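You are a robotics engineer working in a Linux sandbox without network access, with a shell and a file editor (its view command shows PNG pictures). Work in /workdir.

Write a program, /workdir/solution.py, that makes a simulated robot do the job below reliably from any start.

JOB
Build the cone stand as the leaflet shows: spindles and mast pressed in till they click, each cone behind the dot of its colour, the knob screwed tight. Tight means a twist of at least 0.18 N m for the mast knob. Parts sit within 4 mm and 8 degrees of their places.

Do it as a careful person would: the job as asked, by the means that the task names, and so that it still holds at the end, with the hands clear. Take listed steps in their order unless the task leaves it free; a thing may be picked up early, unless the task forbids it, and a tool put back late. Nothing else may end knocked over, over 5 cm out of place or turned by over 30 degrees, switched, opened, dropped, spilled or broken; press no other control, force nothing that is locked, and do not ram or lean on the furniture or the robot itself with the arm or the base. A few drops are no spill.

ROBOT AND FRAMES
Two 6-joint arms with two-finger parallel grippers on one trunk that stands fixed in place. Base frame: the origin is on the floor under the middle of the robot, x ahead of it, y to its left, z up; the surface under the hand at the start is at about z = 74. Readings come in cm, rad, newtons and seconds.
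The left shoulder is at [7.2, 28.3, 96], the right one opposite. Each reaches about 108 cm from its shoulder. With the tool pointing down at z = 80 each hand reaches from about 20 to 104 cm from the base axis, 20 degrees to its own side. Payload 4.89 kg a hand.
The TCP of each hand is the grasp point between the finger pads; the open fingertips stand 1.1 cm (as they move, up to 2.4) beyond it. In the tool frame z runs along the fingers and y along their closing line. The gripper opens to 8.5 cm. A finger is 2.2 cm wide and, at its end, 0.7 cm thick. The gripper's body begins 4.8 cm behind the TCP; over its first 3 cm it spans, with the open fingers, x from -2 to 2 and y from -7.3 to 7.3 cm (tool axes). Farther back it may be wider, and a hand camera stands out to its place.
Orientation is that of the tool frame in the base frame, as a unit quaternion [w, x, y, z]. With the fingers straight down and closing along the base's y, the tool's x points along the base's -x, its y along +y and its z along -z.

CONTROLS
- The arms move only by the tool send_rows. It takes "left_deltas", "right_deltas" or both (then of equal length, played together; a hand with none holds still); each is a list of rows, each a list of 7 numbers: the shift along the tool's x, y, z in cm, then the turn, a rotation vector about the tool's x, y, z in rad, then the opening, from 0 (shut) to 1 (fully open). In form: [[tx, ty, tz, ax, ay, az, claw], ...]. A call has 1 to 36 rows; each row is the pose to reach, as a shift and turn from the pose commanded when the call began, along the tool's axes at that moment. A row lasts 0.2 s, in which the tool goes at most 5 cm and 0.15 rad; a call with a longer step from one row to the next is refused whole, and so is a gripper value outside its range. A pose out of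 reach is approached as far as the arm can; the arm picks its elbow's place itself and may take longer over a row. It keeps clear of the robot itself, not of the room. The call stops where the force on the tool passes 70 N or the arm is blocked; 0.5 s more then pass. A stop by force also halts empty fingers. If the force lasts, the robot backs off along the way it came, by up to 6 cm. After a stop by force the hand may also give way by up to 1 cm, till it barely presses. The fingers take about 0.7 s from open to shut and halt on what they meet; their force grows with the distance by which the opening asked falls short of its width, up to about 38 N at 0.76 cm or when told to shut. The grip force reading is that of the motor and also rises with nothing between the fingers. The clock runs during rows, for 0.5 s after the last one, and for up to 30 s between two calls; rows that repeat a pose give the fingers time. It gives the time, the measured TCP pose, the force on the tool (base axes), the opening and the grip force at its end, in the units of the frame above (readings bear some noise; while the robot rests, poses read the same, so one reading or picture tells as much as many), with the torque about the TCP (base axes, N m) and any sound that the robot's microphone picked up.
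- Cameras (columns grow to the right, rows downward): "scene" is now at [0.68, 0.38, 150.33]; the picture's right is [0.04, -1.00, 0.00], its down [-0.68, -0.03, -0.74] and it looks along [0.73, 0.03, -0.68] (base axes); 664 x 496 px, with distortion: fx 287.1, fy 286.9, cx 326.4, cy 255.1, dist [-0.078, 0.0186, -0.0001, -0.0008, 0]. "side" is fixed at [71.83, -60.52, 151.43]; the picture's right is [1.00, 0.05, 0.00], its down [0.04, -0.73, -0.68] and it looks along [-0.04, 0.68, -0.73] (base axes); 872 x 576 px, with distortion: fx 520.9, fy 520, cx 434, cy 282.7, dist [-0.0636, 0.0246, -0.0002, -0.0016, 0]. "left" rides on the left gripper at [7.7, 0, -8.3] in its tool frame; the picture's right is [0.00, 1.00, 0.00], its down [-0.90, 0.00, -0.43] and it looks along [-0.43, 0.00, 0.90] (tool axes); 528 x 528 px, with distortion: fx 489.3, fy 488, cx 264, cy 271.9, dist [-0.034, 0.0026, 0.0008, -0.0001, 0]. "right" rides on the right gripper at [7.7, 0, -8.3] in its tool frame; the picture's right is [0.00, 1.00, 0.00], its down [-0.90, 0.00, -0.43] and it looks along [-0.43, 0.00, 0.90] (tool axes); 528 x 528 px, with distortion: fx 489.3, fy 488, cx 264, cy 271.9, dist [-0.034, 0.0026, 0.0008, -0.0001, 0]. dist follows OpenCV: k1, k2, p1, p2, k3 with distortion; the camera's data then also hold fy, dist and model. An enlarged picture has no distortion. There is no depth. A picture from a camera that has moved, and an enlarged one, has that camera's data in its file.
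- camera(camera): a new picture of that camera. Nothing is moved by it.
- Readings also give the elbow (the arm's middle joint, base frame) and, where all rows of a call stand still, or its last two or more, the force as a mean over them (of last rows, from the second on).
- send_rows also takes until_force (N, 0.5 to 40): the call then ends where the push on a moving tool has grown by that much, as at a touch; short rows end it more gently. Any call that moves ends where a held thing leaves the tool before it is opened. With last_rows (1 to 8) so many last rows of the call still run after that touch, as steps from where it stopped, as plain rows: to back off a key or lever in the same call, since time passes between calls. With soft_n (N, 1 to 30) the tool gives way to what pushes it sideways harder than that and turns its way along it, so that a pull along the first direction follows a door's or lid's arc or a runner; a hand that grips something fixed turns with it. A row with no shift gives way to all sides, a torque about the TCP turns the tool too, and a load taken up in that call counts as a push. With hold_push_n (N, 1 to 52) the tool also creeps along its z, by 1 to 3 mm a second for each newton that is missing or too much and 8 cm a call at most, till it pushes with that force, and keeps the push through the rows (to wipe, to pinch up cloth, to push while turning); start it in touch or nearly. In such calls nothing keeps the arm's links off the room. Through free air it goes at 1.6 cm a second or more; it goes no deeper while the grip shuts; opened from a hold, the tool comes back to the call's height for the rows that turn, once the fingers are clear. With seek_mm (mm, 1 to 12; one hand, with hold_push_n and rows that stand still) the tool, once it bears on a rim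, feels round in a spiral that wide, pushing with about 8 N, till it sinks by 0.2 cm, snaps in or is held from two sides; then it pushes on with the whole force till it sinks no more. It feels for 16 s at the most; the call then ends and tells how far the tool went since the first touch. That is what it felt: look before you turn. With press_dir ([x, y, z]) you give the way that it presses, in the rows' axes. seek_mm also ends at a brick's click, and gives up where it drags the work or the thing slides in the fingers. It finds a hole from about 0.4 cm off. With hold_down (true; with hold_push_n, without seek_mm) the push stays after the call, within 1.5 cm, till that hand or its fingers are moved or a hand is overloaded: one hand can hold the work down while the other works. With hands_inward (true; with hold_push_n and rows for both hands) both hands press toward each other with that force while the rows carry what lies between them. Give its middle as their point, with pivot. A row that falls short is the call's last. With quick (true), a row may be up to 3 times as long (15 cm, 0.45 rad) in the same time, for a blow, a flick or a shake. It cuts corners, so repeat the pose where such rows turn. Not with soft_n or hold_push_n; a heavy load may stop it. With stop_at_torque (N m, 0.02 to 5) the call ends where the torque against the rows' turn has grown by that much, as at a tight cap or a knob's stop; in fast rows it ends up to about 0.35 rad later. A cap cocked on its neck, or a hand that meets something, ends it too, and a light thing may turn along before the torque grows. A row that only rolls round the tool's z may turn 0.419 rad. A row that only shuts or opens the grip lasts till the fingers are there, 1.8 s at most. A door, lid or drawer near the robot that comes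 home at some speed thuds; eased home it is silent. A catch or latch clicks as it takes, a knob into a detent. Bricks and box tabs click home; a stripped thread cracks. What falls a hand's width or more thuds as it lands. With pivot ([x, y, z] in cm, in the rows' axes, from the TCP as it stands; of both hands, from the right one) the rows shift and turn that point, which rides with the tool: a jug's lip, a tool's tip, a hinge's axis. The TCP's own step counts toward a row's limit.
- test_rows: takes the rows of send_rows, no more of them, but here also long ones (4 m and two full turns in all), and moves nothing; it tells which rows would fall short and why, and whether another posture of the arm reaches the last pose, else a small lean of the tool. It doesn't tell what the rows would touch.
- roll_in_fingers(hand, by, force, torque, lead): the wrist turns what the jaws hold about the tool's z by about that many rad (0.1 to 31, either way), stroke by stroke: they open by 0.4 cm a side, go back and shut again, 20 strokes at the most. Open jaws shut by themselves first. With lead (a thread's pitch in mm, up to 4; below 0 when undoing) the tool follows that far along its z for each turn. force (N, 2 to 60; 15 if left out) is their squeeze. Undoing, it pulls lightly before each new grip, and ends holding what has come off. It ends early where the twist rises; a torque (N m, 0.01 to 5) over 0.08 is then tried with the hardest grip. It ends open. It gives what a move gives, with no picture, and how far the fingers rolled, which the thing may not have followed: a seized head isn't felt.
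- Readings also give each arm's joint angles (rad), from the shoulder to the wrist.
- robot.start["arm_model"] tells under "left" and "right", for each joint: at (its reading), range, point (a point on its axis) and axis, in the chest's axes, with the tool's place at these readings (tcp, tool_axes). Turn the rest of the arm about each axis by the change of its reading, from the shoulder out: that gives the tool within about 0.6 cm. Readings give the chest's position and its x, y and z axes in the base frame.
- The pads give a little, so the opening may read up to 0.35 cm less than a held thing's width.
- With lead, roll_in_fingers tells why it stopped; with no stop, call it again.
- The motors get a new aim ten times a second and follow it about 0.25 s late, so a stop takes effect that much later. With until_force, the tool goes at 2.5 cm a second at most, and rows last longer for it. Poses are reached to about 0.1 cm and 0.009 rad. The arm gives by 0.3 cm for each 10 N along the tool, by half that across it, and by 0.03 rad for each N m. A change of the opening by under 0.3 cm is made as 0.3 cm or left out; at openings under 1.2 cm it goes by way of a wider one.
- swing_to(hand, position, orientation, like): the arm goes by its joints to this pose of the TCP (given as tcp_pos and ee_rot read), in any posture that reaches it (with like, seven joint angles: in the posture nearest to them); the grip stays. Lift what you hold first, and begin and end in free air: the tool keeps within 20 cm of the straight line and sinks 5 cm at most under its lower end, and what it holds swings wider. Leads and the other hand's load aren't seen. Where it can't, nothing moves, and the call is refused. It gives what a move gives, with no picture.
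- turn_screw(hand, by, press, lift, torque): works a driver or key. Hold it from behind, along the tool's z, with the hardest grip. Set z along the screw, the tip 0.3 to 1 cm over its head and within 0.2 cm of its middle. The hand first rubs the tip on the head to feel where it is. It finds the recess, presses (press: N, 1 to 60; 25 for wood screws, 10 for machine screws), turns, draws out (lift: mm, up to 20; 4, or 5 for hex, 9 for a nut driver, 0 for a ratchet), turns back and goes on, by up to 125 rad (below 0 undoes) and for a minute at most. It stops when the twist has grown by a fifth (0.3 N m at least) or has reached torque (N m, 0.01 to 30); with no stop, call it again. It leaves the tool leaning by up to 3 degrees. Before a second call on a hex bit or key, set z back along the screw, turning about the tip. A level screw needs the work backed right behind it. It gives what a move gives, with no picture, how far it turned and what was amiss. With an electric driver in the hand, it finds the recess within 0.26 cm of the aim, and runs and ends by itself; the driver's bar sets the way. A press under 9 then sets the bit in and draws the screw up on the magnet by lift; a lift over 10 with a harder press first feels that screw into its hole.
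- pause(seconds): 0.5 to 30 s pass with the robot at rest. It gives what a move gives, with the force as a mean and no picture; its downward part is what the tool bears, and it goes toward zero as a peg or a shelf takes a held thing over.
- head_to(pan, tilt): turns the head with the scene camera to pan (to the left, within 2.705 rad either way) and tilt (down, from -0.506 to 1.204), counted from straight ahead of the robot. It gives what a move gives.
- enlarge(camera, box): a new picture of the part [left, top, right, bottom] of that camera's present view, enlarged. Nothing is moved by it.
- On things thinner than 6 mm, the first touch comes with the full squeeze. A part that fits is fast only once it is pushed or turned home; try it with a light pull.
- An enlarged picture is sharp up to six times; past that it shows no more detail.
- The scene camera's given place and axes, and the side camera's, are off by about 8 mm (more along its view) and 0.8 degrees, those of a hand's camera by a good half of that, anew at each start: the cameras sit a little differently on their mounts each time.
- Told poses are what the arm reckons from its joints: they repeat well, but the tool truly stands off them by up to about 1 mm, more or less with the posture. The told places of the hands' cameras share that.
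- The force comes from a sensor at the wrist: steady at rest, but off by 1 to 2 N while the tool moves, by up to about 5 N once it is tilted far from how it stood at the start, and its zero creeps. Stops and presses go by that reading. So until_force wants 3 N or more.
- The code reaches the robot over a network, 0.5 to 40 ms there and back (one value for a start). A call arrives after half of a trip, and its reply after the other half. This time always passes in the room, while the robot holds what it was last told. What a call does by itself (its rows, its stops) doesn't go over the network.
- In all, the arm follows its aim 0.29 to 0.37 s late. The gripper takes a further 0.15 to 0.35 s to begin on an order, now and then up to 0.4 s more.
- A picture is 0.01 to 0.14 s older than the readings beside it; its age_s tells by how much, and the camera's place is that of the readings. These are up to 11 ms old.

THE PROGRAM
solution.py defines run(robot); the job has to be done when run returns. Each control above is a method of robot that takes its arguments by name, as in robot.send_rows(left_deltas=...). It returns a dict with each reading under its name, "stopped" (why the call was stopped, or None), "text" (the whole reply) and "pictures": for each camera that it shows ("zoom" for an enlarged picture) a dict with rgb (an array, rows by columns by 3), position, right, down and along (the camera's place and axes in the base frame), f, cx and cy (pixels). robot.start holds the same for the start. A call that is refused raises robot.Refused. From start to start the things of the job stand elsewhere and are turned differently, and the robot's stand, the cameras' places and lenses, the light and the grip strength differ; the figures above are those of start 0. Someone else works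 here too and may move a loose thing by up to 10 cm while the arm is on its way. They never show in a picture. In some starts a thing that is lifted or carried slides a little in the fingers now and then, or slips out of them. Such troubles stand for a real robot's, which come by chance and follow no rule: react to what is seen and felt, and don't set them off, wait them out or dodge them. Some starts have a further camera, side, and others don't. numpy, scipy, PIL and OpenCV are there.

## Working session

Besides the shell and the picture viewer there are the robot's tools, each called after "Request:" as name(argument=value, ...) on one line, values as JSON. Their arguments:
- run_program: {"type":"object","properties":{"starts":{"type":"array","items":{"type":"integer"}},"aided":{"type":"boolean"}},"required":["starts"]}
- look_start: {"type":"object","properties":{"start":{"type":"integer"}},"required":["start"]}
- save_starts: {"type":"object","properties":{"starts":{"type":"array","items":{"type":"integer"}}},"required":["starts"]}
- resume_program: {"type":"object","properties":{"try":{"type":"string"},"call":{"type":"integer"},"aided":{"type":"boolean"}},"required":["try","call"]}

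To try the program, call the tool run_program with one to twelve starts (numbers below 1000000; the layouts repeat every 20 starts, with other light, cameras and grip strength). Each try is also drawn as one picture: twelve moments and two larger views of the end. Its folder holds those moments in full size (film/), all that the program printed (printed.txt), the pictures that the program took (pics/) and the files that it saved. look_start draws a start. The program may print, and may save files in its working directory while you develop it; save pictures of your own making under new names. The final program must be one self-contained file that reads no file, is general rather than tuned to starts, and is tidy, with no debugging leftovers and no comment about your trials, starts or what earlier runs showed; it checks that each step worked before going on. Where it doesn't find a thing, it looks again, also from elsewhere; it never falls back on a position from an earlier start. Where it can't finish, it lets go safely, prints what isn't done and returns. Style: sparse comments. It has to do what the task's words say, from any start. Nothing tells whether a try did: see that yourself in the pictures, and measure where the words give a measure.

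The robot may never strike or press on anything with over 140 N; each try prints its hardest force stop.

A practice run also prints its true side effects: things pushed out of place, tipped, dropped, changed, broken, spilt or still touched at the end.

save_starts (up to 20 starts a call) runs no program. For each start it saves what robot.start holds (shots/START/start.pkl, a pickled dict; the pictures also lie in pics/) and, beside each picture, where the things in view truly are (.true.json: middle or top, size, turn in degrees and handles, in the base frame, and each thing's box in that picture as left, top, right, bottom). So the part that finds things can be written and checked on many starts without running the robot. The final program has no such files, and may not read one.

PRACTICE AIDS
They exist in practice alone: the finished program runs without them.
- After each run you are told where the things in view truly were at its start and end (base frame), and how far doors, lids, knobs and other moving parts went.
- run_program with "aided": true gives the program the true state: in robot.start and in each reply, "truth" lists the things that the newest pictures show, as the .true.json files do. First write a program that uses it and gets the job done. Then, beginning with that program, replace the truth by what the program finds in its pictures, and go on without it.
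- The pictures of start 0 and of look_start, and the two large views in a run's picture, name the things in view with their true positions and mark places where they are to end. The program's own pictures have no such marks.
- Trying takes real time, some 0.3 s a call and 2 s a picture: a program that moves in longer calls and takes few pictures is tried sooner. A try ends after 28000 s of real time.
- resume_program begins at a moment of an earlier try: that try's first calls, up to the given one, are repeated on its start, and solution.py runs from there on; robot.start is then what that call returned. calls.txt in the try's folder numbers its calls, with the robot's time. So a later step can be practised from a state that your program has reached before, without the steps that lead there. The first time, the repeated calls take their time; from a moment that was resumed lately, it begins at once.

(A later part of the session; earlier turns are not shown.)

Request:
run_program(starts=[62,63,68,69,73,74], aided=true)

```text
start 62: the program ran to its end; ended at 643 s after 328 calls; force stops 0; side effects: none; picture: runs/028_start62/film.png
truly, at the start (base frame, cm): cone stand base middle [75.4, -8.7, 76.8], turned -77.0 degrees; felt pad middle [64.6, 11.7, 76.8], turned -87.0 degrees; cone holder middle [84.8, 22.6, 77.2], turned -82.0 degrees; felt pad middle [73.1, 12.2, 76.8], turned -87.0 degrees; cone holder middle [72.7, 20.1, 77.2], turned -87.0 degrees; felt pad middle [81.6, 12.6, 76.8], turned -87.0 degrees; cone holder middle [62.0, -1.3, 75.5], turned -158.0 degrees; embroidery cone middle [73.1, -28.8, 79.0], turned -90.0 degrees; embroidery cone middle [81.9, -28.7, 79.0], turned -90.0 degrees; embroidery cone middle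 [64.3, -28.8, 79.0], turned -90.0 degrees; thread guide middle [73.2, -44.5, 75.9], turned 0.0 degrees; spindle middle [63.9, 25.5, 78.6], turned -87.0 degrees; spindle middle [72.4, 25.9, 78.6], turned -87.0 degrees; spindle middle [80.9, 26.4, 78.6], turned -87.0 degrees; square mast middle [83.1, -36.0, 83.8], turned -90.0 degrees; mast knob middle [64.1, -38.1, 75.6], turned -90.0 degrees
truly, at the end (base frame, cm): cone stand base middle [75.4, -8.7, 76.8], turned -77.0 degrees; felt pad middle [64.6, 11.7, 76.8], turned -87.0 degrees; cone holder middle [84.8, 22.6, 77.2], turned -82.0 degrees; felt pad middle [73.1, 12.2, 76.8], turned -87.0 degrees; cone holder middle [72.7, 20.1, 77.2], turned -87.0 degrees; felt pad middle [81.6, 12.6, 76.8], turned -87.0 degrees; cone holder middle [62.0, -1.3, 75.5], turned -158.0 degrees; embroidery cone middle [73.1, -28.8, 79.0], turned -90.0 degrees; embroidery cone middle [81.9, -28.7, 79.0], turned -90.0 degrees; embroidery cone middle [64.3, -28.8, 79.0], turned -90.0 degrees; thread guide middle [73.2, -44.5, 75.9], turned 0.0 degrees; spindle middle [71.2, -1.7, 76.2], turned -168.0 degrees; spindle middle [72.4, -1.7, 78.5], turned -104.0 degrees; spindle middle [74.1, -9.0, 78.5], turned -119.0 degrees; square mast middle [83.1, -36.0, 83.8], turned -90.0 degrees; mast knob middle [64.1, -38.1, 75.6], turned -90.0 degrees
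137 advance forced drop
138 check_hold the spindle is no longer held
186 examine the spindle is not where it was
361 take the spindle is not between the fingers
369 take there is no room to grip the spindle
383 take the spindle is not between the fingers
396 take the spindle is not between the fingers
408 take the spindle is not between the fingers
421 take the spindle is not between the fingers
434 take the spindle is not between the fingers
446 take the spindle is not between the fingers
459 take the spindle is not between the fingers
472 take the spindle is not between the fingers
484 take the spindle is not between the fingers
500 take the spindle is not between the fingers
512 take the spindle is not between the fingers
525 take the spindle is not between the fingers
538 take the spindle is not between the fingers
551 take the spindle is not between the fingers
564 take the spindle is not between the fingers
577 take the spindle is not between the fingers
590 take the spindle is not between the fingers
603 take the spindle is not between the fingers
616 take the spindle is not between the fingers
630 take the spindle is not between the fingers
GAVE UP the spindle would not go into its place
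Not finished: the spindle would not go into its place. Not in place: red cone, yellow cone, blue cone, mast, felt pad, felt pad, felt pad, spindle, cone holder, cone holder, cone holder, thread guide, knob.

start 63: the program crashed; ended at 2629 s after 957 calls; force stops 0; side effects: none; picture: runs/028_start63/film.png
truly, at the start (base frame, cm): cone stand base middle [72.6, -4.9, 76.8], turned -82.0 degrees; felt pad middle [66.2, 17.4, 76.8], turned -91.0 degrees; cone holder middle [58.9, 17.5, 75.5], turned -139.0 degrees; felt pad middle [74.7, 17.3, 76.8], turned -91.0 degrees; cone holder middle [74.8, 25.3, 77.2], turned -91.0 degrees; felt pad middle [83.2, 17.2, 76.8], turned -91.0 degrees; cone holder middle [91.5, 23.9, 75.5], turned 63.0 degrees; embroidery cone middle [74.0, -23.2, 79.0], turned -90.0 degrees; embroidery cone middle [82.8, -23.2, 79.0], turned -90.0 degrees; embroidery cone middle [65.2, -23.2, 79.0], turned -90.0 degrees; thread guide middle [74.0, -38.9, 75.9], turned 0.0 degrees; spindle middle [66.3, 31.2, 78.6], turned -91.0 degrees; spindle middle [74.8, 31.1, 78.6], turned -91.0 degrees; spindle middle [83.3, 31.0, 78.6], turned -91.0 degrees; square mast middle [84.0, -30.5, 83.8], turned -90.0 degrees; mast knob middle [65.0, -32.5, 75.6], turned -90.0 degrees
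truly, at the end (base frame, cm): cone stand base middle [72.6, -4.9, 76.8], turned -82.0 degrees; felt pad middle [70.3, 2.3, 75.9], turned -128.0 degrees; cone holder middle [70.2, 2.3, 77.7], turned -177.0 degrees; felt pad middle [71.2, -5.1, 75.9], turned -145.0 degrees; cone holder middle [71.2, -5.1, 77.7], turned 160.0 degrees; felt pad middle [72.2, -12.5, 75.9], turned -143.0 degrees; cone holder middle [72.2, -12.5, 77.8], turned 14.0 degrees; embroidery cone middle [70.3, 2.4, 80.4], turned -72.0 degrees; embroidery cone middle [71.1, -5.3, 80.4], turned -83.0 degrees; embroidery cone middle [72.0, -12.5, 80.4], turned -23.0 degrees; thread guide middle [82.5, -8.4, 76.6], turned -31.0 degrees; spindle middle [70.2, 2.4, 78.5], turned -113.0 degrees; spindle middle [71.2, -5.1, 78.5], turned -113.0 degrees; spindle middle [72.2, -12.5, 78.5], turned -81.0 degrees; square mast middle [78.5, -11.3, 76.3], turned 10.0 degrees; mast knob middle [77.1, -4.2, 80.4], turned -147.0 degrees
k.py", line 74, in <module>
  File "solution.py", line 1816, in run
    try: _run(Spy(robot))
         ~~~~^^^^^^^^^^^^
  File "solution.py", line 1731, in run
    builder.build()
    ~~~~~~~~~~~~~^^
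  File "solution.py", line 1725, in build
    self.fill([(kind, Pose((*SOCKET, PLATE + z), spin(-np.pi / 2)))])
    ~~~~~~~~~^^^^^^^^^^^^^^^^^^^^^^^^^^^^^^^^^^^^^^^^^^^^^^^^^^^^^^^^
  File "solution.py", line 1848, in fill
    try: _fill(s, places)
         ~~~~~^^^^^^^^^^^
  File "solution.py", line 1700, in fill
    self.advance(places)
    ~~~~~~~~~~~~^^^^^^^^
  File "solution.py", line 1766, in g
    try: r = f(self, *a, **k)
             ~^^^^^^^^^^^^^^^
  File "solution.py", line 1691, in advance
    self.hunt(part)
    ~~~~~~~~~^^^^^^
  File "solution.py", line 1766, in g
    try: r = f(self, *a, **k)
             ~^^^^^^^^^^^^^^^
  File "solution.py", line 1348, in hunt
    views = self.look_from_two_sides(spot, steeply=again)
  File "solution.py", line 1289, in look_from_two_sides
    return [self.overview(hand, point[0] - back, point[1] + aside * side, -yaw * side) for side in (1, -1)]
            ~~~~~~~~~~~~~^^^^^^^^^^^^^^^^^^^^^^^^^^^^^^^^^^^^^^^^^^^^^^^^^^^^^^^^^^^^^
  File "solution.py", line 1283, in overview
    hand.go(Pose([x, y, self.high + 6 * bool(hand.load)], spin(yaw) @ DOWN))
    ~~~~~~~^^^^^^^^^^^^^^^^^^^^^^^^^^^^^^^^^^^^^^^^^^^^^^^^^^^^^^^^^^^^^^^^^
  File "solution.py", line 1844, in go
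    return _go(h, goal)
  File "solution.py", line 802, in go
    if self.follow(poses[:21] + poses[:21][-1:] * 2):
       ~~~~~~~~~~~^^^^^^^^^^^^^^^^^^^^^^^^^^^^^^^^^^
  File "solution.py", line 797, in follow
    return self.send([np.r_[step.p, rotvec(step.R)] for step in steps], **options)
           ~~~~~~~~~^^^^^^^^^^^^^^^^^^^^^^^^^^^^^^^^^^^^^^^^^^^^^^^^^^^^^^^^^^^^^^
  File "solution.py", line 785, in send
    self.play(steps, self.opening if openings is None else openings, **options)
    ~~~~~~~~~^^^^^^^^^^^^^^^^^^^^^^^^^^^^^^^^^^^^^^^^^^^^^^^^^^^^^^^^^^^^^^^^^^
  File "solution.py", line 779, in play
    self.reply = self.robot.send_rows(**{f'{self.side}_deltas': rows.tolist()}, **options)
                 ~~~~~~~~~~~~~~~~~~~~^^^^^^^^^^^^^^^^^^^^^^^^^^^^^^^^^^^^^^^^^^^^^^^^^^^^^
  File "solution.py", line 1754, in call
    if NOW[0] > globals().get('CAP', 1500): raise SystemError('time cap')
                                            ^^^^^^^^^^^^^^^^^^^^^^^^^^^^^
SystemError: time cap

start 68: the program ran to its end; ended at 1191 s after 628 calls; force stops 0; side effects: none; picture: runs/028_start68/film.png
truly, at the start (base frame, cm): cone stand base middle [62.0, -6.2, 76.8], turned -90.0 degrees; felt pad middle [57.4, 11.0, 76.8], turned -90.0 degrees; cone holder middle [50.7, 30.3, 75.5], turned 154.0 degrees; felt pad middle [65.9, 11.0, 76.8], turned -90.0 degrees; cone holder middle [65.9, 19.0, 77.2], turned -90.0 degrees; felt pad middle [74.4, 10.9, 76.8], turned -90.0 degrees; cone holder middle [59.1, 32.2, 75.5], turned 77.0 degrees; embroidery cone middle [62.4, -28.9, 79.0], turned -94.0 degrees; embroidery cone middle [71.1, -29.6, 79.0], turned -94.0 degrees; embroidery cone middle [53.6, -28.2, 79.0], turned -94.0 degrees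; thread guide middle [61.2, -44.5, 75.9], turned -4.0 degrees; spindle middle [57.5, 24.8, 78.6], turned -90.0 degrees; spindle middle [66.0, 24.8, 78.6], turned -90.0 degrees; spindle middle [74.5, 24.7, 78.6], turned -90.0 degrees; square mast middle [71.8, -36.9, 83.8], turned -94.0 degrees; mast knob middle [52.7, -37.5, 75.6], turned -94.0 degrees
truly, at the end (base frame, cm): cone stand base middle [62.0, -6.2, 76.8], turned -90.0 degrees; felt pad middle [60.6, -6.2, 75.9], turned -105.0 degrees; cone holder middle [60.6, -6.3, 77.7], turned 154.0 degrees; felt pad middle [60.6, 1.2, 75.9], turned -150.0 degrees; cone holder middle [60.6, 1.3, 77.7], turned -130.0 degrees; felt pad middle [60.6, -13.7, 75.9], turned -120.0 degrees; cone holder middle [60.6, -13.7, 77.7], turned -58.0 degrees; embroidery cone middle [60.6, 1.3, 80.4], turned -7.0 degrees; embroidery cone middle [60.6, -6.2, 80.4], turned -4.0 degrees; embroidery cone middle [60.6, -13.8, 80.4], turned -35.0 degrees; thread guide middle [63.4, -6.2, 91.7], turned -91.0 degrees; spindle middle [60.6, 1.3, 78.5], turned -120.0 degrees; spindle middle [60.6, -6.2, 78.5], turned 60.0 degrees; spindle middle [60.6, -13.7, 78.5], turned -88.0 degrees; square mast middle [65.8, -6.2, 84.7], turned -180.0 degrees; mast knob middle [65.8, -6.2, 93.6], turned 85.0 degrees
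129 advance forced drop
130 check_hold the spindle is no longer held
169 take there is no room to grip the spindle
277 advance the left hand was stopped: stopped in row 5 (left hand): the held thing left the tool; the commanded pose is now the measured one
278 check_hold the spindle is no longer held
403 advance forced drop
404 check_hold the felt pad is no longer held
506 advance forced drop
507 check_hold the cone holder is no longer held
669 advance forced drop
670 check_hold the red cone is no longer held
715 examine the yellow cone is not where it was
740 advance the right hand was stopped: stopped in row 6 (right hand): the held thing left the tool; the commanded pose is now the measured one
741 check_hold the yellow cone is no longer held
825 advance forced drop
826 check_hold the mast is no longer held
870 track_base the base is not where it was
887 track_base the base is not where it was
976 advance forced drop
977 check_hold the thread guide is no longer held
1035 advance forced drop
1036 check_hold the knob is no longer held

start 69: the program ran to its end; ended at 2244 s after 1004 calls; force stops 0; side effects: none; picture: runs/028_start69/film.png
truly, at the start (base frame, cm): cone stand base middle [70.3, 3.7, 76.8], turned -96.0 degrees; felt pad middle [60.5, 21.5, 76.8], turned -90.0 degrees; cone holder middle [61.6, 41.4, 75.5], turned 15.0 degrees; felt pad middle [69.0, 21.5, 76.8], turned -90.0 degrees; cone holder middle [69.0, 29.5, 77.2], turned -90.0 degrees; felt pad middle [77.5, 21.5, 76.8], turned -90.0 degrees; cone holder middle [50.7, 22.9, 75.5], turned -140.0 degrees; embroidery cone middle [67.1, -17.3, 79.0], turned -84.0 degrees; embroidery cone middle [75.8, -16.5, 79.0], turned -84.0 degrees; embroidery cone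 middle [58.3, -18.2, 79.0], turned -84.0 degrees; thread guide middle [68.6, -33.0, 75.9], turned 6.0 degrees; spindle middle [60.5, 35.3, 78.6], turned -90.0 degrees; spindle middle [69.0, 35.3, 78.6], turned -90.0 degrees; spindle middle [77.5, 35.3, 78.6], turned -90.0 degrees; square mast middle [77.7, -23.6, 83.8], turned -84.0 degrees; mast knob middle [59.0, -27.5, 75.6], turned -84.0 degrees
truly, at the end (base frame, cm): cone stand base middle [70.3, 3.7, 76.8], turned -96.0 degrees; felt pad middle [68.1, -3.6, 75.9], turned -171.0 degrees; cone holder middle [68.1, -3.7, 77.7], turned -139.0 degrees; felt pad middle [69.8, 11.3, 75.9], turned 149.0 degrees; cone holder middle [69.8, 11.3, 77.7], turned -104.0 degrees; felt pad middle [68.9, 3.7, 75.9], turned -128.0 degrees; cone holder middle [68.9, 3.7, 77.8], turned 151.0 degrees; embroidery cone middle [69.8, 11.3, 80.4], turned -61.0 degrees; embroidery cone middle [68.8, 3.6, 80.4], turned -55.0 degrees; embroidery cone middle [68.1, -3.6, 80.4], turned -46.0 degrees; thread guide middle [79.4, 2.6, 75.5], turned -96.0 degrees; spindle middle [68.1, -3.6, 78.5], turned -111.0 degrees; spindle middle [69.8, 11.3, 78.5], turned -112.0 degrees; spindle middle [68.9, 3.8, 78.5], turned 9.0 degrees; square mast middle [78.0, -4.1, 75.0], turned 83.0 degrees; mast knob middle [74.3, 3.2, 80.4], turned -92.0 degrees
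130 advance forced drop
131 check_hold the spindle is no longer held
246 advance forced drop
248 check_hold the felt pad is no longer held
367 advance forced drop
368 check_hold the cone holder is no longer held
523 advance forced drop
524 check_hold the yellow cone is no longer held
607 advance forced drop
609 check_hold the mast is no longer held
638 take there is no room to grip the mast
714 examine the mast lies the other way round
734 take there is no room to grip the mast
766 examine the mast lies the other way round
785 take there is no room to grip the mast
GAVE UP the mast would not go into its place
867 advance forced drop
868 check_hold the thread guide is no longer held
954 finish the thread guide does not sit in its place
1120 finish the thread guide does not sit in its place
1188 finish the thread guide does not sit in its place
1502 finish the thread guide does not sit in its place
1558 finish the thread guide does not sit in its place
GAVE UP the thread guide would not go into its place
1605 advance forced drop
1606 check_hold the knob is no longer held
1663 screw the knob is not on the mast
1776 examine the mast lies the other way round
1786 take there is no room to grip the mast
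1830 screw the knob is not on the mast
1862 examine the knob is not where it was
1908 screw the knob is not on the mast
1953 examine the knob is not where it was
2001 screw the knob is not on the mast
GAVE UP the knob would not go into its place

start 73: the program crashed; ended at 2601 s after 1105 calls; force stops 0; side effects: none; picture: runs/028_start73/film.png
truly, at the start (base frame, cm): cone stand base middle [69.8, 7.2, 76.8], turned -93.0 degrees; felt pad middle [63.1, 25.1, 76.8], turned -89.0 degrees; cone holder middle [59.4, 43.0, 75.5], turned 68.0 degrees; felt pad middle [71.6, 25.3, 76.8], turned -89.0 degrees; cone holder middle [71.4, 33.3, 77.2], turned -89.0 degrees; felt pad middle [80.1, 25.5, 76.8], turned -89.0 degrees; cone holder middle [83.3, 46.9, 75.5], turned -100.0 degrees; embroidery cone middle [69.3, -11.4, 79.0], turned -87.0 degrees; embroidery cone middle [78.1, -11.0, 79.0], turned -87.0 degrees; embroidery cone middle [60.5, -11.8, 79.0], turned -87.0 degrees; thread guide middle [70.1, -27.1, 75.9], turned 3.0 degrees; spindle middle [62.8, 38.9, 78.6], turned -89.0 degrees; spindle middle [71.3, 39.1, 78.6], turned -89.0 degrees; spindle middle [79.8, 39.3, 78.6], turned -89.0 degrees; square mast middle [79.7, -18.2, 83.8], turned -87.0 degrees; mast knob middle [60.8, -21.1, 75.6], turned -87.0 degrees
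truly, at the end (base frame, cm): cone stand base middle [69.8, 7.2, 76.8], turned -93.0 degrees; felt pad middle [68.4, 7.2, 75.9], turned -124.0 degrees; cone holder middle [68.3, 7.2, 77.8], turned 21.0 degrees; felt pad middle [68.8, 14.8, 75.9], turned -93.0 degrees; cone holder middle [68.7, 14.7, 77.8], turned -136.0 degrees; felt pad middle [68.0, -0.3, 75.9], turned -167.0 degrees; cone holder middle [67.9, -0.3, 77.8], turned 152.0 degrees; embroidery cone middle [68.6, 14.8, 80.4], turned -58.0 degrees; embroidery cone middle [68.1, 7.3, 80.5], turned 122.0 degrees; embroidery cone middle [67.8, -0.4, 80.4], turned -92.0 degrees; thread guide middle [47.9, 7.1, 75.1], turned -91.0 degrees; spindle middle [68.4, 7.2, 78.5], turned -78.0 degrees; spindle middle [68.8, 14.7, 78.5], turned -122.0 degrees; spindle middle [68.0, -0.3, 78.5], turned -121.0 degrees; square mast middle [71.6, 10.7, 76.9], turned -4.0 degrees; mast knob middle [73.5, 6.9, 80.3], turned 71.0 degrees
, in <module>
  File "solution.py", line 1816, in run
    try: _run(Spy(robot))
         ~~~~^^^^^^^^^^^^
  File "solution.py", line 1731, in run
    builder.build()
    ~~~~~~~~~~~~~^^
  File "solution.py", line 1725, in build
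    self.fill([(kind, Pose((*SOCKET, PLATE + z), spin(-np.pi / 2)))])
    ~~~~~~~~~^^^^^^^^^^^^^^^^^^^^^^^^^^^^^^^^^^^^^^^^^^^^^^^^^^^^^^^^
  File "solution.py", line 1848, in fill
    try: _fill(s, places)
         ~~~~~^^^^^^^^^^^
  File "solution.py", line 1700, in fill
    self.advance(places)
    ~~~~~~~~~~~~^^^^^^^^
  File "solution.py", line 1766, in g
    try: r = f(self, *a, **k)
             ~^^^^^^^^^^^^^^^
  File "solution.py", line 1676, in advance
    return self.hunt(part)
           ~~~~~~~~~^^^^^^
  File "solution.py", line 1766, in g
    try: r = f(self, *a, **k)
             ~^^^^^^^^^^^^^^^
  File "solution.py", line 1348, in hunt
    views = self.look_from_two_sides(spot, steeply=again)
  File "solution.py", line 1289, in look_from_two_sides
    return [self.overview(hand, point[0] - back, point[1] + aside * side, -yaw * side) for side in (1, -1)]
            ~~~~~~~~~~~~~^^^^^^^^^^^^^^^^^^^^^^^^^^^^^^^^^^^^^^^^^^^^^^^^^^^^^^^^^^^^^
  File "solution.py", line 1283, in overview
    hand.go(Pose([x, y, self.high + 6 * bool(hand.load)], spin(yaw) @ DOWN))
    ~~~~~~~^^^^^^^^^^^^^^^^^^^^^^^^^^^^^^^^^^^^^^^^^^^^^^^^^^^^^^^^^^^^^^^^^
  File "solution.py", line 1844, in go
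    return _go(h, goal)
  File "solution.py", line 802, in go
    if self.follow(poses[:21] + poses[:21][-1:] * 2):
       ~~~~~~~~~~~^^^^^^^^^^^^^^^^^^^^^^^^^^^^^^^^^^
  File "solution.py", line 797, in follow
    return self.send([np.r_[step.p, rotvec(step.R)] for step in steps], **options)
           ~~~~~~~~~^^^^^^^^^^^^^^^^^^^^^^^^^^^^^^^^^^^^^^^^^^^^^^^^^^^^^^^^^^^^^^
  File "solution.py", line 785, in send
    self.play(steps, self.opening if openings is None else openings, **options)
    ~~~~~~~~~^^^^^^^^^^^^^^^^^^^^^^^^^^^^^^^^^^^^^^^^^^^^^^^^^^^^^^^^^^^^^^^^^^
  File "solution.py", line 779, in play
    self.reply = self.robot.send_rows(**{f'{self.side}_deltas': rows.tolist()}, **options)
                 ~~~~~~~~~~~~~~~~~~~~^^^^^^^^^^^^^^^^^^^^^^^^^^^^^^^^^^^^^^^^^^^^^^^^^^^^^
  File "solution.py", line 1754, in call
    if NOW[0] > globals().get('CAP', 1500): raise SystemError('time cap')
                                            ^^^^^^^^^^^^^^^^^^^^^^^^^^^^^
SystemError: time cap

start 74: the program ran to its end; ended at 1153 s after 595 calls; force stops 0; side effects: none; picture: runs/028_start74/film.png
truly, at the start (base frame, cm): cone stand base middle [71.9, -6.7, 76.8], turned -93.0 degrees; felt pad middle [66.9, 12.6, 76.8], turned -94.0 degrees; cone holder middle [58.7, 3.1, 75.5], turned 172.0 degrees; felt pad middle [75.4, 12.0, 76.8], turned -94.0 degrees; cone holder middle [75.9, 20.0, 77.2], turned -94.0 degrees; felt pad middle [83.9, 11.5, 76.8], turned -94.0 degrees; cone holder middle [56.3, 13.8, 75.5], turned -30.0 degrees; embroidery cone middle [71.7, -26.4, 79.0], turned -90.0 degrees; embroidery cone middle [80.5, -26.4, 79.0], turned -90.0 degrees; embroidery cone middle [62.9, -26.4, 79.0], turned -90.0 degrees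; thread guide middle [71.8, -42.1, 75.9], turned 0.0 degrees; spindle middle [67.8, 26.3, 78.6], turned -94.0 degrees; spindle middle [76.3, 25.8, 78.6], turned -94.0 degrees; spindle middle [84.8, 25.3, 78.6], turned -94.0 degrees; square mast middle [81.7, -33.7, 83.8], turned -90.0 degrees; mast knob middle [60.8, -35.5, 75.6], turned -90.0 degrees
truly, at the end (base frame, cm): cone stand base middle [71.9, -6.7, 76.8], turned -93.0 degrees; felt pad middle [70.5, -6.6, 75.9], turned -95.0 degrees; cone holder middle [70.5, -6.6, 77.7], turned -146.0 degrees; felt pad middle [70.9, 0.8, 75.9], turned -140.0 degrees; cone holder middle [70.1, -14.1, 77.7], turned -141.0 degrees; felt pad middle [70.2, -14.2, 75.9], turned -155.0 degrees; cone holder middle [70.9, 0.8, 77.7], turned -79.0 degrees; embroidery cone middle [71.0, 0.8, 80.4], turned 147.0 degrees; embroidery cone middle [70.6, -6.5, 80.4], turned -3.0 degrees; embroidery cone middle [70.1, -14.1, 80.4], turned -33.0 degrees; thread guide middle [73.3, -6.8, 91.7], turned -94.0 degrees; spindle middle [70.5, -6.7, 78.5], turned -108.0 degrees; spindle middle [70.9, 0.8, 78.5], turned -112.0 degrees; spindle middle [70.1, -14.2, 78.5], turned -127.0 degrees; square mast middle [75.7, -6.9, 84.7], turned -93.0 degrees; mast knob middle [75.7, -6.9, 93.6], turned -42.0 degrees
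147 advance forced drop
149 check_hold the spindle is no longer held
310 advance forced drop
312 check_hold the felt pad is no longer held
419 advance forced drop
420 check_hold the cone holder is no longer held
592 advance forced drop
593 check_hold the red cone is no longer held
762 advance forced drop
764 check_hold the mast is no longer held
859 advance forced drop
860 check_hold the thread guide is no longer held
922 advance forced drop
923 check_hold the knob is no longer held
946 examine the knob is not where it was
```

```bash
cd /workdir && ls && ls runs | tail -12 && wc -l src/*.py && cat x_cfg.py && cat x_drop.py
```

```text
cal
chk
dev.py
devtail.py
ed.py
lg
lib0.py
lib1.py
mk.py
mont.py
pics
runs
shots
solution.py
src
src_old
src_v2
src_v3
src_v4
src_v5
start0
t_arm.py
t_b2.py
t_b3.py
t_bench.py
t_blk.py
t_cal.py
t_calf.py
t_close.py
t_col.py
t_dims.py
t_drop.py
t_ex.py
t_find.py
t_fp.py
t_hand.py
t_hold.py
t_hold2.py
t_hunt.py
t_left.py
t_ly.py
t_map.py
t_mast.py
t_mast2.py
t_pad.py
t_padlog.py
t_plan.py
t_sc.py
t_search.py
t_show.py
t_stock.py
t_tint.py
t_why.py
t_x.py
t_y.py
t_z.py
t_z2.py
t_z3.py
t_z4.py
t_z5.py
t_z6.py
t_z7.py
v
x_all.py
x_cfg.py
x_drop.py
x_pad.py
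x_pop.py
027_start62
027_start63
027_start68
027_start69
027_start73
027_start78
028_start62
028_start63
028_start68
028_start69
028_start73
028_start74
  107 src/a_geometry.py
  287 src/b_shapes.py
  287 src/c_vision.py
  188 src/d_hand.py
  141 src/e_table.py
  244 src/f_scene.py
  483 src/g_builder.py
 1737 total
CAP = 2600
SEED = 1

# ---- forced drops (development only)
DROP_KINDS, DROPPED = globals().get('DROP_KINDS', ['spindle', 'felt pad', 'cone holder', 'cone', 'mast', 'thread guide', 'knob']), []
RNG = [None, {}]
_go = Hand.go
def go(h, goal):
    if h.load:
        name = 'cone' if h.load.kind.name.endswith(' cone') else h.load.kind.name
        if RNG[0] is None: RNG[0] = np.random.default_rng(int(1000 * h.mat_tone[2]) + globals().get('SEED', 0))
        rng, plan = RNG
        if name not in plan: plan[name] = [h.load, rng.integers(3) if h.load.kind in (SPINDLE, PAD, HOLDER) or name == 'cone' else 0, rng.random() < .25]
        p = plan[name]
        if p[0] is not h.load: p[0], p[1] = h.load, p[1] - 1
        far = norm((goal.p - h.pose.p) * FLAT) > 3
        if name in DROP_KINDS and name not in DROPPED and p[1] <= 0 and (far or p[2]):
            DROPPED.append(name); poses = h.path(h.pose, goal); k = int(rng.uniform(.3 if p[2] else 0, 1) * len(poses)) + 1
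            o = h.opening; back = h.pose.inverse(); steps = [back @ q for q in poses[:k + 1] + poses[:k + 1][-1:] * 2]
            rows = [[*s.p, *rotvec(s.R), (o if i < k - 3 else min(h.width + 1.5, 8.5)) / 8.5] for i, s in enumerate(steps)]
            h.reply = h.robot.send_rows(**{h.side + '_deltas': [list(map(float, r)) for r in rows]})
            h.opening = min(h.grip.width + 1.5, 8.5); h.send(np.zeros((2, 6))); h.set_opening(o)
            log('DROP', name, pp(h.pose @ h.hold)); raise Trouble('forced drop')
    return _go(h, goal)
Hand.go = go
_fill = B.fill
def fill(s, places):
    try: _fill(s, places)
    except GiveUp as e:
        log('==== GAVE UP', e); print('GAVE UP', e); s.recover()
        if places[0][0] is not CONES['red'] and len(places) == 3 and places[0][0] in (SPINDLE, PAD, HOLDER): raise
B.fill = fill
```

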